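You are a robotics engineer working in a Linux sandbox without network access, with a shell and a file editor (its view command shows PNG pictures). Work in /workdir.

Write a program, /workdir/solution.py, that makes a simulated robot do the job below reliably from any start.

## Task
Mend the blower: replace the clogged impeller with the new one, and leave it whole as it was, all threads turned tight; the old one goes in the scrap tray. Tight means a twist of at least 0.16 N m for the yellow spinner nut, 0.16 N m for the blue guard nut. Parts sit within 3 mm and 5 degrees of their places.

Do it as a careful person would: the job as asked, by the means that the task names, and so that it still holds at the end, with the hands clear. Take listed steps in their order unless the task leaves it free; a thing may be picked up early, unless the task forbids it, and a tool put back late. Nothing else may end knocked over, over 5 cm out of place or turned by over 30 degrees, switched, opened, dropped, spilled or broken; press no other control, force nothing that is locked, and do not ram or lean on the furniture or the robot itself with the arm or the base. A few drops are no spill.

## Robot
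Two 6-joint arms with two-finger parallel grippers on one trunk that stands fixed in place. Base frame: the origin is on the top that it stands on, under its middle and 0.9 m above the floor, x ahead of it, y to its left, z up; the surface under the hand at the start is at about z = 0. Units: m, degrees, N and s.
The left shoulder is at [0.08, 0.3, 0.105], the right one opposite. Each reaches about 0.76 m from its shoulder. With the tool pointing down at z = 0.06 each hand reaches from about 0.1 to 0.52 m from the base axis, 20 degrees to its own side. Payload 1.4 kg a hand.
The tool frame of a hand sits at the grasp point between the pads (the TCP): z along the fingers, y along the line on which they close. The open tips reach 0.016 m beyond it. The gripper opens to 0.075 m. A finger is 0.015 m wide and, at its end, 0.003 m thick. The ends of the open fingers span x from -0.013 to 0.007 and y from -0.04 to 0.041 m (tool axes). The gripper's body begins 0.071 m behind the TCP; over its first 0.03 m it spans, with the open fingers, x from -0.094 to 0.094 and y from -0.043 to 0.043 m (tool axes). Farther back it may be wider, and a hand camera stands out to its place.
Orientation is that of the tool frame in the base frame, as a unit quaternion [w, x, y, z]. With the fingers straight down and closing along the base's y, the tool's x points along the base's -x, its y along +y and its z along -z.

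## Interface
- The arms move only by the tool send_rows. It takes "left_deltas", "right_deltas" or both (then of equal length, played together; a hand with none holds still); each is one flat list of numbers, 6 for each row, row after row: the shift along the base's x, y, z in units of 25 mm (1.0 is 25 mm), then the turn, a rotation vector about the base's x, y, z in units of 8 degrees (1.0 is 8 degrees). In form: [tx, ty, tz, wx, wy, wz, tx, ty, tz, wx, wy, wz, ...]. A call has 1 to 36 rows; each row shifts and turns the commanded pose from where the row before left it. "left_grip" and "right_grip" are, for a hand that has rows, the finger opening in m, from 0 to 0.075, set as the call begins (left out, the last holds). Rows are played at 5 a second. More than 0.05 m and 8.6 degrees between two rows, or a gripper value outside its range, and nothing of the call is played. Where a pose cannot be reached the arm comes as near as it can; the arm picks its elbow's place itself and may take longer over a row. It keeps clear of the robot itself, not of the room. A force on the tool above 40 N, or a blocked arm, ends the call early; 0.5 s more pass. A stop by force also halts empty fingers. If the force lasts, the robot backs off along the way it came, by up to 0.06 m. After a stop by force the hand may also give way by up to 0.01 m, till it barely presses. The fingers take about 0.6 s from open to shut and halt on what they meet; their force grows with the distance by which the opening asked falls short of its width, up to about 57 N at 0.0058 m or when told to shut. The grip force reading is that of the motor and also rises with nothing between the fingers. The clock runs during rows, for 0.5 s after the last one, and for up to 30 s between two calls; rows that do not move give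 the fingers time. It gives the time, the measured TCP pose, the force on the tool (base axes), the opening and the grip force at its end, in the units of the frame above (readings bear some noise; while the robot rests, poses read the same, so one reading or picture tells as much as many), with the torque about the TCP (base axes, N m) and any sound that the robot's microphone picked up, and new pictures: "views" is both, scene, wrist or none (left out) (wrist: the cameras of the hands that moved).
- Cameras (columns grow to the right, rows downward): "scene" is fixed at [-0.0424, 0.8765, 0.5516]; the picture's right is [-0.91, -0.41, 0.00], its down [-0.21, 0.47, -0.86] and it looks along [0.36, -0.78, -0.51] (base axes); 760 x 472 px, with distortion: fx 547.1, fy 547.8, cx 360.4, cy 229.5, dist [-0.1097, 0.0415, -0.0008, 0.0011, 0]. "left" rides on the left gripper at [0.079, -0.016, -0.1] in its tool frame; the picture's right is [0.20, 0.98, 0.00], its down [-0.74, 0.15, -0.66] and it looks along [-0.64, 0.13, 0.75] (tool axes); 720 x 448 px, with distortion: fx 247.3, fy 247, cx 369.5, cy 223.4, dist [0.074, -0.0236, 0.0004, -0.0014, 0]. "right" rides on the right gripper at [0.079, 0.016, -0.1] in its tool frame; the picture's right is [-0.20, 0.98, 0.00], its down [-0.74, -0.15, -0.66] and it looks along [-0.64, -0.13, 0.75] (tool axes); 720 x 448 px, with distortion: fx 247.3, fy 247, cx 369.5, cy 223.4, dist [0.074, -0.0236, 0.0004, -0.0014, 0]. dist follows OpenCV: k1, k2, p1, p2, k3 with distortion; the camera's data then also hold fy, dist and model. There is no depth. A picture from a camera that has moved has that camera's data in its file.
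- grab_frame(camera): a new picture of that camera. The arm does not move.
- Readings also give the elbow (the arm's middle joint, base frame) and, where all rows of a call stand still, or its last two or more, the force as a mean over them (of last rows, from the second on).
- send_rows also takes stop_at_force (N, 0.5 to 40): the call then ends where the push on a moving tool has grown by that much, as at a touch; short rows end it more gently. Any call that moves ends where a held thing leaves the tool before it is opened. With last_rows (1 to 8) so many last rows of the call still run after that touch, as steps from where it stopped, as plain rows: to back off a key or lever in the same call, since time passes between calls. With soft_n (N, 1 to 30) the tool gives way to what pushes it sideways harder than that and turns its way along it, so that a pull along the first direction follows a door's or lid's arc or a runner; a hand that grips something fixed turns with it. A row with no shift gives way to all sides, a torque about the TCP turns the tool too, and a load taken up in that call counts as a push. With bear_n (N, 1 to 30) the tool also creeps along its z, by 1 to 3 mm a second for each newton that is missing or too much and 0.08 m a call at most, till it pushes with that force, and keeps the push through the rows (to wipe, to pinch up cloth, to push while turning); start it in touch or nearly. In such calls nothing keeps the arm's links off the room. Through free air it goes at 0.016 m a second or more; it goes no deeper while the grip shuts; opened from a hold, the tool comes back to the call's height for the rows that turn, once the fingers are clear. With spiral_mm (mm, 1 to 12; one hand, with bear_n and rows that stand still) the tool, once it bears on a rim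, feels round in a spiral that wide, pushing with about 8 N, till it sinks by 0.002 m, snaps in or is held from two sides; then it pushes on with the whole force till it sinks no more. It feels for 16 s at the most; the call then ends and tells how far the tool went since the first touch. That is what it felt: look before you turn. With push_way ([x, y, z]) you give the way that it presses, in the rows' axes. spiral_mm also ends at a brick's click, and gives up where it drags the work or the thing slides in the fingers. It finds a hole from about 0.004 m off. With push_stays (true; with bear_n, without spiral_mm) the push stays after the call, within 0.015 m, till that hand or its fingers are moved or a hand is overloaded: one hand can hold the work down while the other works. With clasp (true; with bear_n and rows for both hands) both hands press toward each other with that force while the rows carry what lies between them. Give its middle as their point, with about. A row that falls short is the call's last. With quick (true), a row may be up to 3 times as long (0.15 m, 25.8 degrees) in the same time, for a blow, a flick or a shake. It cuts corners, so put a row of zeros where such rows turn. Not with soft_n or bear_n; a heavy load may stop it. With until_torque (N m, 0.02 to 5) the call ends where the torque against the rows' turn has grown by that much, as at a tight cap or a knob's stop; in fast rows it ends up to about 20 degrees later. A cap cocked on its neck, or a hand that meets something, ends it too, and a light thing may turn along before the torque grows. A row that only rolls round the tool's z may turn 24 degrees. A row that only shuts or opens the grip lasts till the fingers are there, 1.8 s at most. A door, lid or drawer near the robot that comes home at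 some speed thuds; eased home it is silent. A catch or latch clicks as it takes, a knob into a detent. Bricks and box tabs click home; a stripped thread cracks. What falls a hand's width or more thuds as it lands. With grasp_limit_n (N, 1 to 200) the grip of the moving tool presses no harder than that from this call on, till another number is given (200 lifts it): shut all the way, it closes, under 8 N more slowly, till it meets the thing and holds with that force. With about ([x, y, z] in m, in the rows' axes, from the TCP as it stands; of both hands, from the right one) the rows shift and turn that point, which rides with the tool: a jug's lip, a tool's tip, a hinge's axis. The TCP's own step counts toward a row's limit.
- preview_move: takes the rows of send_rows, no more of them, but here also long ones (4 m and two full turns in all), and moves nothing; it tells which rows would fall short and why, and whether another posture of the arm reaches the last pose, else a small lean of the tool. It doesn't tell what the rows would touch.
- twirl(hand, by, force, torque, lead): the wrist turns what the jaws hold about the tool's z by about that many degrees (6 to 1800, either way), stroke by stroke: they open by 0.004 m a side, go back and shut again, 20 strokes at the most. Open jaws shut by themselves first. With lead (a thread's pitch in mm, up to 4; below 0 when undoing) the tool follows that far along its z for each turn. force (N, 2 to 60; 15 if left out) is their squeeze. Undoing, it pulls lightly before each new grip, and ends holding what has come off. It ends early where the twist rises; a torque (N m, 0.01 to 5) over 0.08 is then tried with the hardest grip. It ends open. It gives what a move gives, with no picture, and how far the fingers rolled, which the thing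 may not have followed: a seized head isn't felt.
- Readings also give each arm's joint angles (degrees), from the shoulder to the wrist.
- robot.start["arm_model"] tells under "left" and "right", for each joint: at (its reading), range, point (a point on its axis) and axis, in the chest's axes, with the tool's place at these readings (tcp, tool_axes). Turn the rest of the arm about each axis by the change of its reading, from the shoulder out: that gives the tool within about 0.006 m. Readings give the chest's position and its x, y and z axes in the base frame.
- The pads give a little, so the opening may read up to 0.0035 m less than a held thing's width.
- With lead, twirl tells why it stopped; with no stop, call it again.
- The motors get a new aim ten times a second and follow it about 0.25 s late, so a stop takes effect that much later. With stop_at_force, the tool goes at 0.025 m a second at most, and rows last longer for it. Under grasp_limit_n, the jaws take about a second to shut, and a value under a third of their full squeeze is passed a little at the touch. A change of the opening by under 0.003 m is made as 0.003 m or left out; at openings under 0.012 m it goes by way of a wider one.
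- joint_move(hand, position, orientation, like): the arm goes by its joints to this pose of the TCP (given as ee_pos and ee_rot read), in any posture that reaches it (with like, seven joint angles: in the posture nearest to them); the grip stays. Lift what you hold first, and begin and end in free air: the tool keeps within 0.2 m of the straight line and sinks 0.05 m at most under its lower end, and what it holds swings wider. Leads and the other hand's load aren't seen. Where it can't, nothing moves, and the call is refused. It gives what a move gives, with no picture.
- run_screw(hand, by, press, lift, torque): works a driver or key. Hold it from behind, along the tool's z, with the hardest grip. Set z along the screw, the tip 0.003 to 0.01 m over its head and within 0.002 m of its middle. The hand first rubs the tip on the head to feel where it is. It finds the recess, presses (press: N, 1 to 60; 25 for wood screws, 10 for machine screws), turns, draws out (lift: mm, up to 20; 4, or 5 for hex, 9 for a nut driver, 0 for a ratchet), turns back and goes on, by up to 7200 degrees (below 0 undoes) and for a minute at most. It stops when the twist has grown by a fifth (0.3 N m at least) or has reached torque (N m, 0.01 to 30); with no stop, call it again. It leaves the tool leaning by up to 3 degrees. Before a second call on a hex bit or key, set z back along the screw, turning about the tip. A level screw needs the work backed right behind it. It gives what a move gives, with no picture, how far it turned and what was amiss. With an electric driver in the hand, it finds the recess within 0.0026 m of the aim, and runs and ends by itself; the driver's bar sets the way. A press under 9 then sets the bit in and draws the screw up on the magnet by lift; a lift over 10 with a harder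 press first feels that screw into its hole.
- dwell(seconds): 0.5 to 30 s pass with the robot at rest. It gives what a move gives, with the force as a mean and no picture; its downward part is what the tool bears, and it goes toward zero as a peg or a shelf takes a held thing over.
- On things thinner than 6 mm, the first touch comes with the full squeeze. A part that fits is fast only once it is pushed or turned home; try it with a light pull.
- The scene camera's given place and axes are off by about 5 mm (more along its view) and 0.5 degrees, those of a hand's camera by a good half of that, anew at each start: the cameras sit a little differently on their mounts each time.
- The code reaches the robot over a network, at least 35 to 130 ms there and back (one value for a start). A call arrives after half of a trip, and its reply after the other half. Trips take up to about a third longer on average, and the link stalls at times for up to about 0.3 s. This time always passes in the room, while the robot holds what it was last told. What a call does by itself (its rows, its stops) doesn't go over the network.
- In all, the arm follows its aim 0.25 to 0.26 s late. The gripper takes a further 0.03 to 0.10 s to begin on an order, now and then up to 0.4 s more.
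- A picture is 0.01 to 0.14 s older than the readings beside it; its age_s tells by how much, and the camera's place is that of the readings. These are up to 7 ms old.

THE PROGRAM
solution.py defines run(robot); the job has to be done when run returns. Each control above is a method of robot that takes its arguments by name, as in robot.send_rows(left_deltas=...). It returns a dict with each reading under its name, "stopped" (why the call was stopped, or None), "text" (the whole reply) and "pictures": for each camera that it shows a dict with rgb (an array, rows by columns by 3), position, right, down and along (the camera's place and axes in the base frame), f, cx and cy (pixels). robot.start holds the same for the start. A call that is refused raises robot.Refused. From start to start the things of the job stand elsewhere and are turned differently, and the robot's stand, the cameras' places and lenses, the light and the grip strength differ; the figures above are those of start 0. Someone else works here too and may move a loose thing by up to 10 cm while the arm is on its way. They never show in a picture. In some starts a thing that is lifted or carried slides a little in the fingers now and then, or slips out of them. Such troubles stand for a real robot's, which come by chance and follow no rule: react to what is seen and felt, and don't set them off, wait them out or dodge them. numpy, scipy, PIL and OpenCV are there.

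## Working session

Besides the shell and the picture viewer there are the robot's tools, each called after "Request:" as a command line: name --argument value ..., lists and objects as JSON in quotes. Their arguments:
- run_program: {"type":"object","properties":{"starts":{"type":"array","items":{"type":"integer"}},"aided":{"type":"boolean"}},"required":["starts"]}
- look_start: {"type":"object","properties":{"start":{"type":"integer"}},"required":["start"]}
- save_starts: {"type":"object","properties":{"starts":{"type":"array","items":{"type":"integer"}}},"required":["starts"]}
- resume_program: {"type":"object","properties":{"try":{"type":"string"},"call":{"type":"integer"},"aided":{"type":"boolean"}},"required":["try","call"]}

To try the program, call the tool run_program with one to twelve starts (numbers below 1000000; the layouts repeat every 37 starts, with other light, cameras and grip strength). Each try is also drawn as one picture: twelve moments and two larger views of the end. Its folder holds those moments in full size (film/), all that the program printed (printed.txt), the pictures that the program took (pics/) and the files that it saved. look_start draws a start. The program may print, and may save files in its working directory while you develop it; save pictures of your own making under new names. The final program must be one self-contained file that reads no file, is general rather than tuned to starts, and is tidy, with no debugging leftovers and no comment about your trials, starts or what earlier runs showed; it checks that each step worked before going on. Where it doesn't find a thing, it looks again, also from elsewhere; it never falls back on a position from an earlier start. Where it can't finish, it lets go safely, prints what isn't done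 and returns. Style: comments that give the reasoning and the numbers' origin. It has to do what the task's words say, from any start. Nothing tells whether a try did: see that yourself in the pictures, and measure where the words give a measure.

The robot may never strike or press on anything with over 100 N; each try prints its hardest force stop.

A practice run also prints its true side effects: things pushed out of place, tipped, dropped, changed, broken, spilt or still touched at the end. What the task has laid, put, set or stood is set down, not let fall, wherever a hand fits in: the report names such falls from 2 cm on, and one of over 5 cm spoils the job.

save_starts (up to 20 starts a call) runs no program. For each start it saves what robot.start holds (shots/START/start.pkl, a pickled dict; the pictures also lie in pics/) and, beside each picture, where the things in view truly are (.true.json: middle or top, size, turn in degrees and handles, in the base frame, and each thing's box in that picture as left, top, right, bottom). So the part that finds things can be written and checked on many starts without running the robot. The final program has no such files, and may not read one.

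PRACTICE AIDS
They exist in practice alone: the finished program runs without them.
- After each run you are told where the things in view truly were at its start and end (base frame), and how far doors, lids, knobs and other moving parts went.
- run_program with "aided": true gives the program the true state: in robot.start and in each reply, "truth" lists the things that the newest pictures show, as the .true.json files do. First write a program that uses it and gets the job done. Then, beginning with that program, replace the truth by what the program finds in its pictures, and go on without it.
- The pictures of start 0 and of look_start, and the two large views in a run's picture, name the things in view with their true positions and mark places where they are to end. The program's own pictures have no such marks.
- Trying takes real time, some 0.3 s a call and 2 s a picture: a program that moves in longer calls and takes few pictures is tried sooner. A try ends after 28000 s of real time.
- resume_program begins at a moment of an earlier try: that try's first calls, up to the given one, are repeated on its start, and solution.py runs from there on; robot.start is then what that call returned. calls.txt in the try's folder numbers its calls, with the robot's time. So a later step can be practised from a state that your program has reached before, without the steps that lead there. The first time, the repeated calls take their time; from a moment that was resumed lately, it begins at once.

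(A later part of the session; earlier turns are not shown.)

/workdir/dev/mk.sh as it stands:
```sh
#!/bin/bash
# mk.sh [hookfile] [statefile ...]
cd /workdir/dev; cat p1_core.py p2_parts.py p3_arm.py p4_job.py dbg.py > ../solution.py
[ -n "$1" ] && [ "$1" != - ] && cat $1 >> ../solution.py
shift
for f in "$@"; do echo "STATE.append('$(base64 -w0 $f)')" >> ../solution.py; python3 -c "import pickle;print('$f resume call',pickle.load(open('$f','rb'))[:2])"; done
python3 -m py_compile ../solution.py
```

```bash
cd /workdir/dev; cat p4_job.py | sed -n 800,1100p
```

```text
        self.watch(self.blower)
        T = turned(self.axle(nut), end) @ hold
        miss = norm(gap(T, arm.pose())[:3])
        if miss > .01:
            raise Setback('the blower has been moved')
        if miss > .0014:
            arm.aim = arm.solve(T, -8., arm.aim)
            arm.settle(.0014, 2)

    def is_free(self, nut):
        """Tries a light pull. A nut that is still on its thread takes the blower along, which shows in the pictures."""
        arm, model = self.arm, self.model(self.blower)
        model = model[np.hypot(*(model[:, :2] - nut.seat[:2, 3]).T) > .0135]
        eye = inv(GRIP) @ arm.lens()

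        def seen(grip):     # the grip in the blower's frame
            T0, J = jacobian(lambda x: nudge(grip, x) @ eye, np.zeros(6), [1e-5] * 3 + [.01] * 3)
            return fit_view(arm.look(), model, T0, J @ spread([.001, .001, .003], [1., 1., .5]) @ J.T + spread(.0001, .03))[0] @ inv(eye)

        arm.look()
        T, low = arm.pose(arm.aim), seen(inv(self.survey.where(Survey.BLOWER)) @ arm.pose())
        T[2, 3] = arm.pose()[2, 3]
        for pull in .002, .004, .006, .008:
            arm.line(lifted(T, pull), still=1, look=True)
            risen = seen(lifted(low, pull / 3))[2, 3] - low[2, 3]
            if risen > .0025:
                return True
            if risen < .001 and arm.force[2] < -6:
                break
        arm.line(T)
        return False

    def unscrew(self, nut):
        """Turns a nut off and lifts it. It is tried before each release near the end, as a free nut would fall."""
        arm = self.arm
        hold = grasp(nut, self.nut_lean(nut))
        first, last = self.sweep(nut, hold)
        self.approach(nut, lambda place: turned(place, first) @ hold)
        self.anchor = self.blower.place
        end = last if nut.rise < THREAD else first      # a nut that only lies on its thread is tried at once
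        while nut.rise < 2 * THREAD:
            self.stroke(nut, hold, end, wait=2, look=bool(nut.rise > THREAD - .001))
            self.holding(nut)
            if nut.rise > THREAD - .0004 and self.is_free(nut):
                # Up, and back to the middle of the swing, where the arm has most room to rise.
                T = arm.eased(lifted(turned(self.seat(nut), (first + last) / 2), .016) @ hold)
                nut.fitted, nut.place, nut.rise = False, None, THREAD
                arm.line(T, still=1, look=True)
                return self.see_held()
            self.regrip(nut, hold, first)
            end = last
        raise Setback(f'the {nut.name} does not come off')

    def start_thread(self, nut):
        """Presses the held nut lightly on its thread, turns it as far as the wrist goes and tries whether it holds."""
        arm = self.arm
        for offset in OFFSETS:
            first, last = self.sweep(nut, inv(arm.held))
            self.line_up(nut, lambda seat: last, offset)
            self.anchor = self.blower.place
            if not self.lower(nut.entry - .008):
                raise Setback(f'the {nut.name} missed its thread')
            self.watch(self.blower)
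            self.see_held()
            # Pictures place the nut poorly along the line of sight. The height at which it touched, which
            # should be 2 mm below the tip, tells where on that line it is.
            place = arm.pose() @ arm.held
            sight = place[:3, 3] - arm.camera()[:3, 3]
            shift = sight / sight[2] * np.clip(nut.entry - .002 - place[2, 3], -.004, .004)
            arm.held = arm.gripped = inv(arm.pose()) @ frame(shift) @ place
            nut.rise = (arm.pose(arm.aim) @ arm.held)[2, 3] - nut.seat[2, 3] + .001
            hold = inv(arm.held)
            self.stroke(nut, hold, last - 42, rate=7.)
            self.stroke(nut, hold, first, rate=15., look=True)
            nut.rise = THREAD - PITCH * (last - first) / 360
            if not self.is_free(nut):
                nut.fitted = True
                return
            nut.rise = THREAD
        self.park(nut)      # to see how it lies and grip it anew
        nut.astray = True
        raise Setback(f'the {nut.name} does not take its thread')

    def tighten(self, nut, hold, first):
        """Turns on in small steps; True once the twist has reached TWIST. It grows by about 0.01 N m a degree."""
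        arm, twists = self.arm, [0.]
        for yaw in np.arange(self.yaw(arm.pose(), hold) - 4, first, -4):
            self.stroke(nut, hold, yaw, rate=7., still=1)
            twists.append(arm.moment[2])
            if np.mean(twists[-2:]) > TWIST or np.sum(np.greater(twists, .7 * TWIST)) > 8:     # or the blower turns along
                return True
            if len(twists) > 6 and max(twists) < .15:       # it was only friction that stopped the stroke
                break
        return False

    # ------------------------------------------------------------ the steps; each can be begun again after a setback

    def get_bearings(self):
        """Finds the blower and learns the nearer arm's errors on it."""
        survey = self.survey
        for arm in self.arms:       # straight up first: the hands start as low as the blower's top
            arm.line(arm.raised(arm.pose()), still=1, look=True)
            survey.observe_fingers(arm)
        for arm in self.arms:
            self.use(arm)
            arm.travel(next(self.lookouts(arm)), still=1, look=True)
            survey.observe_fingers(arm)
            if self.watch(self.blower):
                break
        else:
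            self.search(self.blower)
        arm = min(self.arms, key=lambda a: norm(a.foot - self.blower.place[:2, 3]))
        self.use(arm)
        self.rest(self.arms[arm is self.arms[0]])
        # Seen from all round, the guard shows up each joint's offset, and the outlet which end is which.
        ends = np.zeros(2)
        for turn, shift in (-80, 0), (0, .04), (0, -.02), (80, 0):
            p = apply(turned(self.blower.place, arm.chain.bearing(self.blower.place[:3, 3])), (shift, 0, .185))
            arm.travel(arm.facing(p, turn * np.sign(arm.foot[1])), still=1, look=True)
            survey.observe_fingers(arm)
            if survey.observe(arm, self.model(self.blower), Survey.BLOWER, 30) is None and not self.watch(self.blower):
                self.search(self.blower)
            self.blower.place = survey.where(Survey.BLOWER)
            ends += [support(arm.look(), OUTLET, inv(self.blower.place @ level(0, 0, a)) @ arm.camera()) for a in (0, 180)]
        survey.x[Survey.BLOWER[2]] += 180 * ends.argmax()
        self.blower.place = survey.where(Survey.BLOWER)

    def look_round(self):
        """Finds the new impeller, the tray and room for the parts before anything is taken apart."""
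        arm, shown = self.arm, {self.new: 0, self.tray: 0}
        for n, T in enumerate(list(self.lookouts(arm))[1:]):
            arm.travel(T, still=1, look=True)
            self.bare |= bare_counter(arm.look(), arm.camera())[0]
            for thing in shown:
                place, score = self.spot(thing)
                if score > shown[thing]:
                    thing.place, shown[thing] = levelled(place, 0.), score
            if n >= 2:
                self.guard_spot = next(self.free_spots(self.guard, grasp(self.guard, 10)), None)
                if self.guard_spot is not None and shown[self.new] and shown[self.tray] > .4:
                    break
        for thing in shown:
            if thing.place is None:
                self.search(thing)

    def take_off(self, nut):
        if nut.fitted:
            self.unscrew(nut)
        if self.arm.load is nut:
            self.park(nut)

    def take_guard(self):
        arm, guard = self.arm, self.guard
        if guard.fitted:
            self.guard_yaw = heading(self.seat(guard))
            self.take(guard, next(self.leans(guard, (self.seat(guard), .025)), None))
        if arm.load is guard:
            self.park(guard)

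    def scrap_old(self):
        arm, old = self.arm, self.old
        if arm.load is not old and self.is_scrapped(old):
            return
        if arm.load is not old:
            # If the tray is too far for a level impeller, the steepest lean comes nearest to that.
            leans = list(self.leans(old, (self.place(old), .05))) or [None]
            level_there = [lean for lean in self.leans(old, (self.tray.place, 0.)) if lean >= 15 and lean in leans]
            self.take(old, level_there[0] if level_there else leans[-1])
        for within in .012, .012, .025, .025:       # the impeller may hide too much of it for two looks to agree closely
            before = self.tray.place
            yaw = next(self.yaws(before, inv(arm.held), 0), arm.chain.bearing(before[:3, 3]))
            arm.travel(arm.eased(lifted(turned(before, yaw), .06) @ inv(arm.held)), still=1, look=True)
            self.see_held()
            if not self.watch(self.tray):
                self.search(self.tray)
            elif norm(gap(self.tray.place, before)[:2]) < within:
                break
        else:
            raise Setback('the scrap tray cannot be made out')
        self.put_down(old, lifted(turned(self.tray.place, yaw), TRAY_FLOOR), TRAY_FLOOR)
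        if not (self.watch(old) and self.is_scrapped(old)):
            old.astray = True       # a closer look will tell
            self.retrieve(old)
            if not self.is_scrapped(old):
                raise Setback('the clogged impeller did not stay in the tray')

    def fit_new(self):
        arm, new = self.arm, self.new
        if not new.fitted:
            if arm.load is not new:
                self.take(new, next(self.leans(new, (new.place, .02), (self.seat(new), .05)), None))
            yaw = next(self.yaws(self.seat(new), inv(arm.held), .05), None)
            if yaw is None:
                self.park(new)
                raise Setback('the new impeller has to be gripped anew')
            self.slide_on(new, lambda seat: yaw)

    def fit_spinner(self):
        self.fit_new()      # once more, if it had to come out for the nut
        self.screw_on(self.yellow)

    def fit_guard(self):
        arm, guard = self.arm, self.guard

        def yaw(seat):      # it goes back the way round that it came off
            return heading(same_way(seat, self.guard_yaw))

        if not guard.fitted:
            if arm.load is not guard:
                self.review()       # the guard in the hand will hide the posts
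                seat = same_way(self.seat(guard), self.guard_yaw)
                self.take(guard, next(self.leans(guard, (seat, .025), (guard.place, .02)), None),
                          lambda T: self.can(seat @ inv(guard.place) @ T))
            self.slide_on(guard, yaw)

    def screw_on(self, nut):
        arm, lean = self.arm, self.nut_lean(nut)
        hold = grasp(nut, lean)
        if nut.fitted:
            self.approach(nut, lambda place: turned(place, self.sweep(nut, hold)[0]) @ hold)
            self.anchor = self.blower.place
        else:
            self.take(nut, lean)
            self.start_thread(nut)
        first, last = self.sweep(nut, hold)
        while nut.rise > -THREAD / 2:
            self.regrip(nut, hold, last)
            # A torque stop comes a quarter of a second late, so the last turns are slow.
            free = self.stroke(nut, hold, first, rate=7. if nut.rise < .0015 else 22., wait=2, until_torque=.1)
            self.holding(nut)
            if not free and self.tighten(nut, hold, first):
                break
        self.let_go()
        if not -THREAD / 2 < nut.rise < .002:       # it never came tight, or jammed on the way
            nut.lose()
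            nut.rise = nut.rise if nut.rise > 0 else THREAD
            raise Setback(f'the {nut.name} did not run down its thread')
        nut.rise = 0.

    def steps(self):
        one, other = self.blue
        return [('find the blower', self.get_bearings),
                ('find the new impeller and the scrap tray', self.look_round),
                ('take off the first guard nut', lambda: self.take_off(one)),
                ('take off the second guard nut', lambda: self.take_off(other)),
                ('take off the guard', self.take_guard),
                ('take off the spinner nut', lambda: self.take_off(self.yellow)),
                ('put the clogged impeller in the scrap tray', self.scrap_old),
                ('fit the new impeller', self.fit_new),
                ('screw the spinner nut on tight', self.fit_spinner),
                ('fit the guard', self.fit_guard),
                ('screw the first guard nut on tight', lambda: self.screw_on(one)),
                ('screw the second guard nut on tight', lambda: self.screw_on(other)),
                ('take the hands clear', lambda: self.rest(self.arm))]

    def back_off(self):
        """After a setback: lets go of what is on the blower, keeps hold of anything else, and rises."""
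        arm = self.arm
        if arm.load is None or arm.load.fitted:
            arm.load = None
            arm.send([], grip=OPEN, still=1, grasp_limit_n=NO_LIMIT)
        arm.line(arm.raised(arm.pose()), step=.02, still=1)
        if arm.miss()[0] > .006:        # short rows that the robot cannot follow are dropped without a word
            arm.sent, arm.aim = arm.tcp, arm.q - arm.bias

    def attempt(self, step):
        """Does a step, going at it again after each setback; False if it can't be done."""
        for setbacks in range(7):
            try:
                if setbacks:
                    self.back_off()
                for part in sorted(self.parts, key=lambda part: part.model is NUT):     # a nut may lie in a larger part
                    if part.astray:
                        self.retrieve(part)
                step()
                return True
            except self.failures as why:
                print('Setback:', why)
        return False

    def give_up(self):
        """Sets down what the hand still has, on a free place or else right where it is, and takes the hand clear."""
        arm = self.arm
        for act in (self.back_off, lambda: arm.load and self.park(arm.load), lambda: arm.load and self.lower(-.01, .004),
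                    lambda: arm.load and self.let_go(), lambda: self.rest(arm)):
            try:
                act()
            except self.failures as why:
                print('Setback:', why)


def run(robot):
    job = Job(robot)
    steps = job.steps()
    while steps and job.attempt(steps[0][1]):
        print('Done:', steps.pop(0)[0])
    if steps:
        job.give_up()
        print('Not done:', '; '.join(what for what, _ in steps))
```

```bash
cd /workdir/dev; ./mk.sh -; timeout 300 python3 fake.py 27 6 2>&1 | tail -8
```

```text
27 ended at step 12 835.1999999999991
   cpu 10 sim 835 calls 446 pics 166 spots []
6 ended at step 12 835.999999999999
   cpu 11 sim 836 calls 427 pics 152 spots []
```

Request:
run_program --starts '[300,311,323,330,328,297,299,302,306,316,320,332]'

```text
start 300: the program ran to its end; ended at 1072 s after 511 calls; force stops 0; side effects: none; picture: runs/036_start300/film.png
truly, at the start (base frame, m): spare hood blower middle [0.273, -0.119, 0.064], turned -87.0 degrees; new impeller middle [0.172, 0.172, 0.026], turned -178.0 degrees; grey inlet guard middle [0.262, -0.119, 0.128], turned -87.0 degrees; yellow spinner nut middle [0.262, -0.119, 0.093], turned -87.0 degrees; blue guard nut middle [0.258, -0.022, 0.129], turned -87.0 degrees; blue guard nut middle [0.267, -0.217, 0.129], turned -87.0 degrees; clogged impeller middle [0.262, -0.119, 0.075], turned -87.0 degrees; scrap tray top [0.389, 0.187, 0.004], turned -86.0 degrees; scrap tray middle [0.389, 0.187, 0.015], turned -86.0 degrees; measuring jug middle [0.6, 0.31, 0.073], turned 110.0 degrees; washing-up liquid middle [0.63, -0.39, 0.113], turned -80.0 degrees; dial middle [0.65, -0.3, 0.048], turned to 0.0 degrees (shut 0.0, open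 355.0); kitchen timer middle [0.65, -0.3, 0.017], turned -90.0 degrees; new grease filter middle [0.34, -0.543, 0.004], its own corners [[0.162, -0.283, 0.005], [0.162, -0.805, 0.005], [0.519, -0.805, 0.005], [0.519, -0.282, 0.005]], 100% lying open; saucepan middle [0.585, 0.03, 0.067], turned -90.0 degrees; new carbon filter middle [0.328, -0.555, 0.002], its own corners [[0.149, -0.295, 0.002], [0.15, -0.817, 0.002], [0.507, -0.817, 0.002], [0.508, -0.294, 0.002]], 100% lying open
truly, at the end (base frame, m): spare hood blower middle [0.269, -0.121, 0.064], turned -86.0 degrees; new impeller middle [0.258, -0.121, 0.075], turned 148.0 degrees; grey inlet guard middle [0.258, -0.121, 0.128], turned -86.0 degrees; yellow spinner nut middle [0.258, -0.121, 0.093], turned 68.0 degrees; blue guard nut middle [0.252, -0.024, 0.129], turned 161.0 degrees; blue guard nut middle [0.265, -0.219, 0.129], turned -45.0 degrees; clogged impeller middle [0.392, 0.184, 0.03], turned -29.0 degrees; scrap tray top [0.39, 0.187, 0.004], turned -86.0 degrees; new carbon filter middle [0.328, -0.555, 0.002], its own corners [[0.149, -0.295, 0.002], [0.15, -0.817, 0.002], [0.507, -0.817, 0.002], [0.508, -0.294, 0.002]], 100% lying open; new grease filter middle [0.34, -0.543, 0.004], its own corners [[0.162, -0.283, 0.005], [0.162, -0.805, 0.005], [0.519, -0.805, 0.005], [0.519, -0.282, 0.005]], 100% lying open
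truly, parts that move: dial turns from 0 (shut) to 355 (open) degrees: 0 at the start, 0 to 0 on the way, 0 at the end
ended at step 12 1071.7

start 311: the program ran to its end; ended at 1086 s after 519 calls; force stops 0; side effects: none; picture: runs/036_start311/film.png
truly, at the start (base frame, m): spare hood blower middle [0.255, -0.157, 0.064], turned -96.0 degrees; new impeller middle [0.183, 0.065, 0.026], turned 34.0 degrees; grey inlet guard middle [0.245, -0.156, 0.128], turned -96.0 degrees; yellow spinner nut middle [0.245, -0.156, 0.093], turned -96.0 degrees; blue guard nut middle [0.255, -0.058, 0.129], turned -96.0 degrees; blue guard nut middle [0.234, -0.253, 0.129], turned -96.0 degrees; clogged impeller middle [0.245, -0.156, 0.075], turned -96.0 degrees; scrap tray top [0.383, 0.107, 0.004], turned -76.0 degrees; measuring jug middle [0.6, 0.26, 0.073], turned 110.0 degrees; scrap tray middle [0.383, 0.107, 0.015], turned -76.0 degrees; dial middle [0.65, -0.35, 0.048], turned to 0.0 degrees (shut 0.0, open 355.0); washing-up liquid middle [0.63, -0.44, 0.113], turned -80.0 degrees; kitchen timer middle [0.65, -0.35, 0.017], turned -90.0 degrees; new grease filter middle [0.34, -0.593, 0.004], its own corners [[0.162, -0.333, 0.005], [0.162, -0.855, 0.005], [0.519, -0.855, 0.005], [0.519, -0.332, 0.005]], 100% lying open; saucepan middle [0.585, -0.02, 0.067], turned -90.0 degrees; new carbon filter middle [0.328, -0.605, 0.002], its own corners [[0.149, -0.345, 0.002], [0.15, -0.867, 0.002], [0.507, -0.867, 0.002], [0.508, -0.344, 0.002]], 100% lying open
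truly, at the end (base frame, m): spare hood blower middle [0.255, -0.159, 0.064], turned -96.0 degrees; new impeller middle [0.244, -0.158, 0.075], turned 0.0 degrees; grey inlet guard middle [0.244, -0.159, 0.128], turned -96.0 degrees; yellow spinner nut middle [0.245, -0.158, 0.093], turned 132.0 degrees; blue guard nut middle [0.255, -0.061, 0.129], turned -23.0 degrees; blue guard nut middle [0.235, -0.256, 0.129], turned 3.0 degrees; clogged impeller middle [0.38, 0.106, 0.03], turned -82.0 degrees; scrap tray top [0.384, 0.107, 0.004], turned -76.0 degrees; new carbon filter middle [0.328, -0.605, 0.002], its own corners [[0.149, -0.345, 0.002], [0.15, -0.867, 0.002], [0.507, -0.867, 0.002], [0.508, -0.344, 0.002]], 100% lying open; new grease filter middle [0.34, -0.593, 0.004], its own corners [[0.162, -0.333, 0.005], [0.162, -0.855, 0.005], [0.519, -0.855, 0.005], [0.519, -0.332, 0.005]], 100% lying open; teaspoon middle [0.0, -0.18, 0.007], turned -86.0 degrees
truly, parts that move: dial turns from 0 (shut) to 355 (open) degrees: 0 at the start, 0 to 0 on the way, 0 at the end
ended at step 12 1085.9

start 323: the program ran to its end; ended at 1122 s after 516 calls; force stops 0; side effects: none; picture: runs/036_start323/film.png
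truly, at the start (base frame, m): spare hood blower middle [0.394, 0.119, 0.064], turned -116.0 degrees; new impeller middle [0.204, 0.46, 0.026], turned 45.0 degrees; grey inlet guard middle [0.384, 0.124, 0.128], turned -116.0 degrees; yellow spinner nut middle [0.384, 0.124, 0.093], turned -116.0 degrees; blue guard nut middle [0.427, 0.212, 0.129], turned -116.0 degrees; blue guard nut middle [0.341, 0.036, 0.129], turned -116.0 degrees; clogged impeller middle [0.384, 0.124, 0.075], turned -116.0 degrees; scrap tray top [0.387, 0.482, 0.004], turned -100.0 degrees; new grease filter middle [0.39, -0.293, 0.004], its own corners [[0.212, -0.033, 0.005], [0.212, -0.555, 0.005], [0.569, -0.555, 0.005], [0.569, -0.032, 0.005]], 100% lying open; new carbon filter middle [0.378, -0.305, 0.002], its own corners [[0.199, -0.045, 0.002], [0.2, -0.567, 0.002], [0.557, -0.567, 0.002], [0.558, -0.044, 0.002]], 100% lying open; scrap tray middle [0.387, 0.482, 0.015], turned -100.0 degrees; saucepan middle [0.635, 0.28, 0.067], turned -90.0 degrees; scrubbing brush middle [0.665, -0.26, 0.042], turned -95.0 degrees; sponge middle [0.655, -0.393, 0.016]; washing-up liquid middle [0.68, -0.14, 0.113], turned -80.0 degrees; measuring jug middle [0.65, 0.56, 0.073], turned 110.0 degrees
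truly, at the end (base frame, m): spare hood blower middle [0.394, 0.119, 0.064], turned -117.0 degrees; new impeller middle [0.384, 0.124, 0.075], turned -32.0 degrees; grey inlet guard middle [0.384, 0.124, 0.128], turned -117.0 degrees; yellow spinner nut middle [0.385, 0.124, 0.093], turned 148.0 degrees; blue guard nut middle [0.429, 0.212, 0.129], turned 162.0 degrees; blue guard nut middle [0.341, 0.036, 0.129], turned -142.0 degrees; clogged impeller middle [0.387, 0.481, 0.03], turned -58.0 degrees; scrap tray top [0.387, 0.482, 0.004], turned -100.0 degrees; scrap tray middle [0.387, 0.482, 0.015], turned -100.0 degrees; new carbon filter middle [0.378, -0.305, 0.002], its own corners [[0.199, -0.045, 0.002], [0.2, -0.567, 0.002], [0.557, -0.567, 0.002], [0.558, -0.044, 0.002]], 100% lying open; new grease filter middle [0.39, -0.293, 0.004], its own corners [[0.212, -0.033, 0.005], [0.212, -0.555, 0.005], [0.569, -0.555, 0.005], [0.569, -0.032, 0.005]], 100% lying open
truly, parts that move: dial turns from 0 (shut) to 355 (open) degrees: 0 at the start, 0 to 0 on the way, 0 at the end
ended at step 12 1121.5

start 330: the program ran to its end; ended at 1129 s after 560 calls; force stops 0; side effects: none; picture: runs/036_start330/film.png
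truly, at the start (base frame, m): spare hood blower middle [0.196, -0.155, 0.064], turned -90.0 degrees; new impeller middle [0.161, 0.136, 0.026], turned 157.0 degrees; grey inlet guard middle [0.186, -0.155, 0.128], turned -90.0 degrees; yellow spinner nut middle [0.186, -0.155, 0.093], turned -90.0 degrees; blue guard nut middle [0.186, -0.057, 0.129], turned -90.0 degrees; blue guard nut middle [0.186, -0.253, 0.129], turned -90.0 degrees; clogged impeller middle [0.186, -0.155, 0.075], turned -90.0 degrees; scrap tray top [0.388, 0.194, 0.004], turned -90.0 degrees; scrap tray middle [0.388, 0.194, 0.015], turned -90.0 degrees; measuring jug middle [0.6, 0.31, 0.073], turned 110.0 degrees; new grease filter middle [0.34, -0.543, 0.004], its own corners [[0.162, -0.283, 0.005], [0.162, -0.805, 0.005], [0.519, -0.805, 0.005], [0.519, -0.282, 0.005]], 100% lying open; new carbon filter middle [0.328, -0.555, 0.002], its own corners [[0.149, -0.295, 0.002], [0.15, -0.817, 0.002], [0.507, -0.817, 0.002], [0.508, -0.294, 0.002]], 100% lying open; saucepan middle [0.585, 0.03, 0.067], turned -90.0 degrees; washing-up liquid middle [0.63, -0.39, 0.113], turned -80.0 degrees; dial middle [0.65, -0.3, 0.048], turned to 0.0 degrees (shut 0.0, open 355.0); teaspoon middle [0.0, -0.13, 0.007], turned -86.0 degrees
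truly, at the end (base frame, m): spare hood blower middle [0.194, -0.155, 0.064], turned -91.0 degrees; new impeller middle [0.184, -0.155, 0.075], turned 107.0 degrees; grey inlet guard middle [0.184, -0.154, 0.128], turned -91.0 degrees; yellow spinner nut middle [0.184, -0.155, 0.093], turned -31.0 degrees; blue guard nut middle [0.183, -0.253, 0.129], turned -43.0 degrees; clogged impeller middle [0.389, 0.193, 0.03], turned -49.0 degrees; scrap tray top [0.388, 0.194, 0.004], turned -90.0 degrees; new carbon filter middle [0.328, -0.555, 0.002], its own corners [[0.149, -0.295, 0.002], [0.15, -0.817, 0.002], [0.507, -0.817, 0.002], [0.508, -0.294, 0.002]], 100% lying open; new grease filter middle [0.34, -0.543, 0.004], its own corners [[0.162, -0.283, 0.005], [0.162, -0.805, 0.005], [0.519, -0.805, 0.005], [0.519, -0.282, 0.005]], 100% lying open
truly, parts that move: dial turns from 0 (shut) to 355 (open) degrees: 0 at the start, 0 to 0 on the way, 0 at the end
ended at step 12 1129.4

start 328: the program ran to its end; ended at 1087 s after 498 calls; force stops 0; side effects: none; picture: runs/036_start328/film.png
truly, at the start (base frame, m): spare hood blower middle [0.303, 0.103, 0.064], turned -80.0 degrees; new impeller middle [0.209, 0.397, 0.026], turned 155.0 degrees; grey inlet guard middle [0.293, 0.101, 0.128], turned -80.0 degrees; yellow spinner nut middle [0.293, 0.101, 0.093], turned -80.0 degrees; blue guard nut middle [0.276, 0.198, 0.129], turned -80.0 degrees; blue guard nut middle [0.311, 0.005, 0.129], turned -80.0 degrees; clogged impeller middle [0.293, 0.101, 0.075], turned -80.0 degrees; scrap tray top [0.41, 0.467, 0.004], turned -99.0 degrees; new grease filter middle [0.39, -0.293, 0.004], its own corners [[0.212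, -0.033, 0.005], [0.212, -0.555, 0.005], [0.569, -0.555, 0.005], [0.569, -0.032, 0.005]], 100% lying open; new carbon filter middle [0.378, -0.305, 0.002], its own corners [[0.199, -0.045, 0.002], [0.2, -0.567, 0.002], [0.557, -0.567, 0.002], [0.558, -0.044, 0.002]], 100% lying open; scrap tray middle [0.41, 0.467, 0.015], turned -99.0 degrees; saucepan middle [0.635, 0.28, 0.067], turned -90.0 degrees; scrubbing brush middle [0.665, -0.26, 0.042], turned -95.0 degrees; sponge middle [0.655, -0.393, 0.016]; washing-up liquid middle [0.68, -0.14, 0.113], turned -80.0 degrees; measuring jug middle [0.65, 0.56, 0.073], turned 110.0 degrees
truly, at the end (base frame, m): spare hood blower middle [0.304, 0.105, 0.064], turned -81.0 degrees; new impeller middle [0.294, 0.104, 0.075], turned 40.0 degrees; grey inlet guard middle [0.294, 0.104, 0.128], turned -81.0 degrees; yellow spinner nut middle [0.294, 0.103, 0.093], turned 74.0 degrees; blue guard nut middle [0.278, 0.2, 0.129], turned -81.0 degrees; blue guard nut middle [0.309, 0.007, 0.129], turned -31.0 degrees; clogged impeller middle [0.41, 0.467, 0.03], turned -15.0 degrees; scrap tray middle [0.41, 0.467, 0.015], turned -99.0 degrees; new carbon filter middle [0.378, -0.305, 0.002], its own corners [[0.199, -0.045, 0.002], [0.2, -0.567, 0.002], [0.557, -0.567, 0.002], [0.558, -0.044, 0.002]], 100% lying open; new grease filter middle [0.39, -0.293, 0.004], its own corners [[0.212, -0.033, 0.005], [0.212, -0.555, 0.005], [0.569, -0.555, 0.005], [0.569, -0.032, 0.005]], 100% lying open
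truly, parts that move: dial turns from 0 (shut) to 355 (open) degrees: 0 at the start, 0 to 0 on the way, 0 at the end
ended at step 12 1086.7

start 297: the program ran to its end; ended at 1106 s after 549 calls; force stops 0; side effects: none; picture: runs/036_start297/film.png
truly, at the start (base frame, m): spare hood blower middle [0.253, 0.128, 0.064], turned -64.0 degrees; new impeller middle [0.215, 0.409, 0.026], turned -31.0 degrees; grey inlet guard middle [0.243, 0.124, 0.128], turned -64.0 degrees; yellow spinner nut middle [0.243, 0.124, 0.093], turned -64.0 degrees; blue guard nut middle [0.2, 0.212, 0.129], turned -64.0 degrees; blue guard nut middle [0.287, 0.036, 0.129], turned -64.0 degrees; clogged impeller middle [0.243, 0.124, 0.075], turned -64.0 degrees; scrap tray top [0.447, 0.447, 0.004], turned -88.0 degrees; new grease filter middle [0.39, -0.293, 0.004], its own corners [[0.212, -0.033, 0.005], [0.212, -0.555, 0.005], [0.569, -0.555, 0.005], [0.569, -0.032, 0.005]], 100% lying open; new carbon filter middle [0.378, -0.305, 0.002], its own corners [[0.199, -0.045, 0.002], [0.2, -0.567, 0.002], [0.557, -0.567, 0.002], [0.558, -0.044, 0.002]], 100% lying open; scrap tray middle [0.447, 0.447, 0.015], turned -88.0 degrees; saucepan middle [0.635, 0.28, 0.067], turned -90.0 degrees; scrubbing brush middle [0.665, -0.26, 0.042], turned -95.0 degrees; sponge middle [0.655, -0.393, 0.016]; washing-up liquid middle [0.68, -0.14, 0.113], turned -80.0 degrees; measuring jug middle [0.65, 0.56, 0.073], turned 110.0 degrees
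truly, at the end (base frame, m): spare hood blower middle [0.251, 0.13, 0.064], turned -64.0 degrees; new impeller middle [0.242, 0.126, 0.075], turned -132.0 degrees; grey inlet guard middle [0.241, 0.126, 0.128], turned -64.0 degrees; yellow spinner nut middle [0.241, 0.126, 0.093], turned 127.0 degrees; blue guard nut middle [0.198, 0.214, 0.129], turned -172.0 degrees; blue guard nut middle [0.285, 0.038, 0.129], turned -98.0 degrees; clogged impeller middle [0.441, 0.449, 0.03], turned -18.0 degrees; top drawer unit drawer middle [0.157, -0.477, -0.122], slid to 0.0 (shut 0.0, open 0.475); scrap tray middle [0.447, 0.447, 0.015], turned -88.0 degrees; new carbon filter middle [0.378, -0.305, 0.002], its own corners [[0.199, -0.045, 0.002], [0.2, -0.567, 0.002], [0.557, -0.567, 0.002], [0.558, -0.044, 0.002]], 100% lying open; new grease filter middle [0.39, -0.293, 0.004], its own corners [[0.212, -0.033, 0.005], [0.212, -0.555, 0.005], [0.569, -0.555, 0.005], [0.569, -0.032, 0.005]], 100% lying open
truly, parts that move: top drawer unit drawer slides from 0 (shut) to 475 (open) mm: 0 at the start, 0 to 0 on the way, 0 at the end; dial turns from 0 (shut) to 355 (open) degrees: 0 at the start, 0 to 0 on the way, 0 at the end
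ended at step 12 1106.2

start 299: the program ran to its end; ended at 1176 s after 532 calls; force stops 0; side effects: none; picture: runs/036_start299/film.png
truly, at the start (base frame, m): spare hood blower middle [0.343, 0.134, 0.064], turned -125.0 degrees; new impeller middle [0.231, 0.398, 0.026], turned 117.0 degrees; grey inlet guard middle [0.334, 0.14, 0.128], turned -125.0 degrees; yellow spinner nut middle [0.334, 0.14, 0.093], turned -125.0 degrees; blue guard nut middle [0.391, 0.22, 0.129], turned -125.0 degrees; blue guard nut middle [0.278, 0.06, 0.129], turned -125.0 degrees; clogged impeller middle [0.334, 0.14, 0.075], turned -125.0 degrees; scrap tray top [0.43, 0.445, 0.004], turned -87.0 degrees; new grease filter middle [0.39, -0.293, 0.004], its own corners [[0.212, -0.033, 0.005], [0.212, -0.555, 0.005], [0.569, -0.555, 0.005], [0.569, -0.032, 0.005]], 100% lying open; new carbon filter middle [0.378, -0.305, 0.002], its own corners [[0.199, -0.045, 0.002], [0.2, -0.567, 0.002], [0.557, -0.567, 0.002], [0.558, -0.044, 0.002]], 100% lying open; scrap tray middle [0.43, 0.445, 0.015], turned -87.0 degrees; saucepan middle [0.635, 0.28, 0.067], turned -90.0 degrees; scrubbing brush middle [0.665, -0.26, 0.042], turned -95.0 degrees; sponge middle [0.655, -0.393, 0.016]; washing-up liquid middle [0.68, -0.14, 0.113], turned -80.0 degrees; measuring jug middle [0.65, 0.56, 0.073], turned 110.0 degrees
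truly, at the end (base frame, m): spare hood blower middle [0.342, 0.133, 0.064], turned -125.0 degrees; new impeller middle [0.334, 0.139, 0.075], turned 17.0 degrees; grey inlet guard middle [0.334, 0.138, 0.128], turned -125.0 degrees; yellow spinner nut middle [0.334, 0.138, 0.093], turned 8.0 degrees; blue guard nut middle [0.278, 0.058, 0.129], turned -84.0 degrees; clogged impeller middle [0.425, 0.445, 0.03], turned -74.0 degrees; scrap tray middle [0.43, 0.445, 0.015], turned -87.0 degrees; new carbon filter middle [0.378, -0.305, 0.002], its own corners [[0.199, -0.045, 0.002], [0.2, -0.567, 0.002], [0.557, -0.567, 0.002], [0.558, -0.044, 0.002]], 100% lying open; new grease filter middle [0.39, -0.293, 0.004], its own corners [[0.212, -0.033, 0.005], [0.212, -0.555, 0.005], [0.569, -0.555, 0.005], [0.569, -0.032, 0.005]], 100% lying open
truly, parts that move: dial turns from 0 (shut) to 355 (open) degrees: 0 at the start, 0 to 0 on the way, 0 at the end
ended at step 12 1176.2

start 302: the program ran to its end; ended at 1077 s after 522 calls; force stops 0; side effects: none; picture: runs/036_start302/film.png
truly, at the start (base frame, m): spare hood blower middle [0.295, -0.117, 0.064], turned -83.0 degrees; new impeller middle [0.152, 0.16, 0.026], turned -113.0 degrees; grey inlet guard middle [0.285, -0.118, 0.128], turned -83.0 degrees; yellow spinner nut middle [0.285, -0.118, 0.093], turned -83.0 degrees; blue guard nut middle [0.273, -0.021, 0.129], turned -83.0 degrees; blue guard nut middle [0.297, -0.215, 0.129], turned -83.0 degrees; clogged impeller middle [0.285, -0.118, 0.075], turned -83.0 degrees; scrap tray top [0.354, 0.126, 0.004], turned -98.0 degrees; measuring jug middle [0.6, 0.31, 0.073], turned 110.0 degrees; scrap tray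 middle [0.354, 0.126, 0.015], turned -98.0 degrees; washing-up liquid middle [0.63, -0.39, 0.113], turned -80.0 degrees; dial middle [0.65, -0.3, 0.048], turned to 0.0 degrees (shut 0.0, open 355.0); kitchen timer middle [0.65, -0.3, 0.017], turned -90.0 degrees; new grease filter middle [0.34, -0.543, 0.004], its own corners [[0.162, -0.283, 0.005], [0.162, -0.805, 0.005], [0.519, -0.805, 0.005], [0.519, -0.282, 0.005]], 100% lying open; saucepan middle [0.585, 0.03, 0.067], turned -90.0 degrees; new carbon filter middle [0.328, -0.555, 0.002], its own corners [[0.149, -0.295, 0.002], [0.15, -0.817, 0.002], [0.507, -0.817, 0.002], [0.508, -0.294, 0.002]], 100% lying open
truly, at the end (base frame, m): spare hood blower middle [0.299, -0.119, 0.064], turned -84.0 degrees; new impeller middle [0.289, -0.12, 0.075], turned -154.0 degrees; grey inlet guard middle [0.289, -0.12, 0.128], turned -84.0 degrees; yellow spinner nut middle [0.289, -0.12, 0.093], turned -159.0 degrees; blue guard nut middle [0.279, -0.022, 0.129], turned 176.0 degrees; blue guard nut middle [0.299, -0.217, 0.129], turned 88.0 degrees; clogged impeller middle [0.356, 0.129, 0.03], turned -61.0 degrees; scrap tray top [0.354, 0.126, 0.004], turned -98.0 degrees; new carbon filter middle [0.328, -0.555, 0.002], its own corners [[0.149, -0.295, 0.002], [0.15, -0.817, 0.002], [0.507, -0.817, 0.002], [0.508, -0.294, 0.002]], 100% lying open; new grease filter middle [0.34, -0.543, 0.004], its own corners [[0.162, -0.283, 0.005], [0.162, -0.805, 0.005], [0.519, -0.805, 0.005], [0.519, -0.282, 0.005]], 100% lying open
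truly, parts that move: dial turns from 0 (shut) to 355 (open) degrees: 0 at the start, 0 to 0 on the way, 0 at the end
ended at step 12 1076.8

start 306: the program ran to its end; ended at 1143 s after 541 calls; force stops 0; side effects: none; picture: runs/036_start306/film.png
truly, at the start (base frame, m): spare hood blower middle [0.348, -0.121, 0.064], turned -78.0 degrees; new impeller middle [0.187, 0.105, 0.026], turned 83.0 degrees; grey inlet guard middle [0.337, -0.123, 0.128], turned -78.0 degrees; yellow spinner nut middle [0.337, -0.123, 0.093], turned -78.0 degrees; blue guard nut middle [0.317, -0.027, 0.129], turned -78.0 degrees; blue guard nut middle [0.358, -0.219, 0.129], turned -78.0 degrees; clogged impeller middle [0.337, -0.123, 0.075], turned -78.0 degrees; scrap tray top [0.366, 0.123, 0.004], turned -89.0 degrees; measuring jug middle [0.6, 0.31, 0.073], turned 110.0 degrees; scrap tray middle [0.366, 0.123, 0.015], turned -89.0 degrees; washing-up liquid middle [0.63, -0.39, 0.113], turned -80.0 degrees; dial middle [0.65, -0.3, 0.048], turned to 0.0 degrees (shut 0.0, open 355.0); kitchen timer middle [0.65, -0.3, 0.017], turned -90.0 degrees; new grease filter middle [0.34, -0.543, 0.004], its own corners [[0.162, -0.283, 0.005], [0.162, -0.805, 0.005], [0.519, -0.805, 0.005], [0.519, -0.282, 0.005]], 100% lying open; saucepan middle [0.585, 0.03, 0.067], turned -90.0 degrees; new carbon filter middle [0.328, -0.555, 0.002], its own corners [[0.149, -0.295, 0.002], [0.15, -0.817, 0.002], [0.507, -0.817, 0.002], [0.508, -0.294, 0.002]], 100% lying open
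truly, at the end (base frame, m): spare hood blower middle [0.356, -0.12, 0.064], turned -80.0 degrees; new impeller middle [0.346, -0.122, 0.075], turned 42.0 degrees; grey inlet guard middle [0.347, -0.122, 0.128], turned -80.0 degrees; yellow spinner nut middle [0.346, -0.122, 0.093], turned 55.0 degrees; blue guard nut middle [0.328, -0.026, 0.129], turned -150.0 degrees; blue guard nut middle [0.363, -0.218, 0.129], turned -38.0 degrees; clogged impeller middle [0.366, 0.124, 0.03], turned -38.0 degrees; scrap tray top [0.366, 0.123, 0.004], turned -89.0 degrees; new carbon filter middle [0.328, -0.555, 0.002], its own corners [[0.149, -0.295, 0.002], [0.15, -0.817, 0.002], [0.507, -0.817, 0.002], [0.508, -0.294, 0.002]], 100% lying open; new grease filter middle [0.34, -0.543, 0.004], its own corners [[0.162, -0.283, 0.005], [0.162, -0.805, 0.005], [0.519, -0.805, 0.005], [0.519, -0.282, 0.005]], 100% lying open
truly, parts that move: dial turns from 0 (shut) to 355 (open) degrees: 0 at the start, 0 to 0 on the way, 0 at the end
ended at step 12 1142.9

start 316: the program ran to its end; ended at 1349 s after 625 calls; force stops 0; side effects: none; picture: runs/036_start316/film.png
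truly, at the start (base frame, m): spare hood blower middle [0.364, -0.121, 0.064], turned -90.0 degrees; new impeller middle [0.16, 0.14, 0.026], turned -152.0 degrees; grey inlet guard middle [0.354, -0.121, 0.128], turned -90.0 degrees; yellow spinner nut middle [0.354, -0.121, 0.093], turned -90.0 degrees; blue guard nut middle [0.354, -0.023, 0.129], turned -90.0 degrees; blue guard nut middle [0.354, -0.219, 0.129], turned -90.0 degrees; clogged impeller middle [0.354, -0.121, 0.075], turned -90.0 degrees; scrap tray top [0.331, 0.194, 0.004], turned -93.0 degrees; scrap tray middle [0.331, 0.194, 0.015], turned -93.0 degrees; measuring jug middle [0.6, 0.31, 0.073], turned 110.0 degrees; washing-up liquid middle [0.63, -0.39, 0.113], turned -80.0 degrees; dial middle [0.65, -0.3, 0.048], turned to 0.0 degrees (shut 0.0, open 355.0); kitchen timer middle [0.65, -0.3, 0.017], turned -90.0 degrees; new grease filter middle [0.34, -0.543, 0.004], its own corners [[0.162, -0.283, 0.005], [0.162, -0.805, 0.005], [0.519, -0.805, 0.005], [0.519, -0.282, 0.005]], 100% lying open; saucepan middle [0.585, 0.03, 0.067], turned -90.0 degrees; new carbon filter middle [0.328, -0.555, 0.002], its own corners [[0.149, -0.295, 0.002], [0.15, -0.817, 0.002], [0.507, -0.817, 0.002], [0.508, -0.294, 0.002]], 100% lying open
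truly, at the end (base frame, m): spare hood blower middle [0.367, -0.122, 0.064], turned -90.0 degrees; new impeller middle [0.357, -0.122, 0.075], turned 161.0 degrees; grey inlet guard middle [0.357, -0.122, 0.128], turned -91.0 degrees; yellow spinner nut middle [0.357, -0.122, 0.093], turned -10.0 degrees; blue guard nut middle [0.357, -0.024, 0.129], turned 174.0 degrees; blue guard nut middle [0.356, -0.22, 0.129], turned 71.0 degrees; clogged impeller middle [0.338, 0.188, 0.03], turned -43.0 degrees; scrap tray top [0.331, 0.194, 0.004], turned -93.0 degrees; new carbon filter middle [0.328, -0.555, 0.002], its own corners [[0.149, -0.295, 0.002], [0.15, -0.817, 0.002], [0.507, -0.817, 0.002], [0.508, -0.294, 0.002]], 100% lying open; new grease filter middle [0.34, -0.543, 0.004], its own corners [[0.162, -0.283, 0.005], [0.162, -0.805, 0.005], [0.519, -0.805, 0.005], [0.519, -0.282, 0.005]], 100% lying open
truly, parts that move: dial turns from 0 (shut) to 355 (open) degrees: 0 at the start, 0 to 0 on the way, 0 at the end
Setback: the blue nut left the fingers #354
Setback: the blue nut left the fingers #378
ended at step 12 1349.4

start 320: the program ran to its end; ended at 1125 s after 541 calls; force stops 0; side effects: none; picture: runs/036_start320/film.png
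truly, at the start (base frame, m): spare hood blower middle [0.193, -0.082, 0.064], turned -89.0 degrees; new impeller middle [0.177, 0.181, 0.026], turned -169.0 degrees; grey inlet guard middle [0.182, -0.082, 0.128], turned -89.0 degrees; blue guard nut middle [0.181, 0.016, 0.129], turned -89.0 degrees; blue guard nut middle [0.184, -0.18, 0.129], turned -89.0 degrees; clogged impeller middle [0.182, -0.082, 0.075], turned -89.0 degrees; scrap tray top [0.369, 0.222, 0.004], turned -98.0 degrees; scrap tray middle [0.369, 0.222, 0.015], turned -98.0 degrees; measuring jug middle [0.6, 0.31, 0.073], turned 110.0 degrees; washing-up liquid middle [0.63, -0.39, 0.113], turned -80.0 degrees; dial middle [0.65, -0.3, 0.048], turned to 0.0 degrees (shut 0.0, open 355.0); kitchen timer middle [0.65, -0.3, 0.017], turned -90.0 degrees; new grease filter middle [0.34, -0.543, 0.004], its own corners [[0.162, -0.283, 0.005], [0.162, -0.805, 0.005], [0.519, -0.805, 0.005], [0.519, -0.282, 0.005]], 100% lying open; saucepan middle [0.585, 0.03, 0.067], turned -90.0 degrees; new carbon filter middle [0.328, -0.555, 0.002], its own corners [[0.149, -0.295, 0.002], [0.15, -0.817, 0.002], [0.507, -0.817, 0.002], [0.508, -0.294, 0.002]], 100% lying open; scrubbing brush middle [0.615, -0.51, 0.042], turned -95.0 degrees
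truly, at the end (base frame, m): spare hood blower middle [0.194, -0.083, 0.064], turned -89.0 degrees; new impeller middle [0.184, -0.083, 0.075], turned 155.0 degrees; grey inlet guard middle [0.184, -0.084, 0.128], turned -89.0 degrees; blue guard nut middle [0.182, 0.015, 0.129], turned -128.0 degrees; blue guard nut middle [0.185, -0.181, 0.129], turned 2.0 degrees; clogged impeller middle [0.37, 0.212, 0.03], turned -30.0 degrees; scrap tray top [0.369, 0.222, 0.004], turned -98.0 degrees; new carbon filter middle [0.328, -0.555, 0.002], its own corners [[0.149, -0.295, 0.002], [0.15, -0.817, 0.002], [0.507, -0.817, 0.002], [0.508, -0.294, 0.002]], 100% lying open; new grease filter middle [0.34, -0.543, 0.004], its own corners [[0.162, -0.283, 0.005], [0.162, -0.805, 0.005], [0.519, -0.805, 0.005], [0.519, -0.282, 0.005]], 100% lying open
truly, parts that move: dial turns from 0 (shut) to 355 (open) degrees: 0 at the start, 0 to 0 on the way, 0 at the end
ended at step 12 1125.3

start 332: the program ran to its end; ended at 1172 s after 553 calls; force stops 0; side effects: none; picture: runs/036_start332/film.png
truly, at the start (base frame, m): spare hood blower middle [0.288, -0.121, 0.064], turned -144.0 degrees; new impeller middle [0.177, 0.164, 0.026], turned 78.0 degrees; grey inlet guard middle [0.282, -0.112, 0.128], turned -144.0 degrees; yellow spinner nut middle [0.282, -0.112, 0.093], turned -144.0 degrees; blue guard nut middle [0.362, -0.055, 0.129], turned -144.0 degrees; blue guard nut middle [0.202, -0.169, 0.129], turned -144.0 degrees; clogged impeller middle [0.282, -0.112, 0.075], turned -144.0 degrees; scrap tray top [0.379, 0.152, 0.004], turned -106.0 degrees; scrap tray middle [0.379, 0.152, 0.015], turned -106.0 degrees; measuring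 jug middle [0.6, 0.26, 0.073], turned 110.0 degrees; dial middle [0.65, -0.35, 0.048], turned to 0.0 degrees (shut 0.0, open 355.0); washing-up liquid middle [0.63, -0.44, 0.113], turned -80.0 degrees; kitchen timer middle [0.65, -0.35, 0.017], turned -90.0 degrees; new grease filter middle [0.34, -0.593, 0.004], its own corners [[0.162, -0.333, 0.005], [0.162, -0.855, 0.005], [0.519, -0.855, 0.005], [0.519, -0.332, 0.005]], 100% lying open; saucepan middle [0.585, -0.02, 0.067], turned -90.0 degrees; new carbon filter middle [0.328, -0.605, 0.002], its own corners [[0.149, -0.345, 0.002], [0.15, -0.867, 0.002], [0.507, -0.867, 0.002], [0.508, -0.344, 0.002]], 100% lying open
truly, at the end (base frame, m): spare hood blower middle [0.288, -0.121, 0.064], turned -145.0 degrees; new impeller middle [0.282, -0.112, 0.075], turned -17.0 degrees; grey inlet guard middle [0.282, -0.112, 0.128], turned -145.0 degrees; yellow spinner nut middle [0.282, -0.112, 0.093], turned 100.0 degrees; blue guard nut middle [0.362, -0.056, 0.129], turned -60.0 degrees; clogged impeller middle [0.378, 0.148, 0.03], turned -63.0 degrees; scrap tray top [0.379, 0.152, 0.004], turned -106.0 degrees; new carbon filter middle [0.328, -0.605, 0.002], its own corners [[0.149, -0.345, 0.002], [0.15, -0.867, 0.002], [0.507, -0.867, 0.002], [0.508, -0.344, 0.002]], 100% lying open; new grease filter middle [0.34, -0.593, 0.004], its own corners [[0.162, -0.333, 0.005], [0.162, -0.855, 0.005], [0.519, -0.855, 0.005], [0.519, -0.332, 0.005]], 100% lying open; teaspoon middle [0.0, -0.18, 0.007], turned -86.0 degrees
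truly, parts that move: dial turns from 0 (shut) to 355 (open) degrees: 0 at the start, 0 to 0 on the way, 0 at the end
Setback: the clogged impeller left the fingers #204
Setback: the guard left the fingers #348
Setback: the guard left the fingers #361
Setback: the guard did not come to rest where it should #380
ended at step 12 1172.0
```

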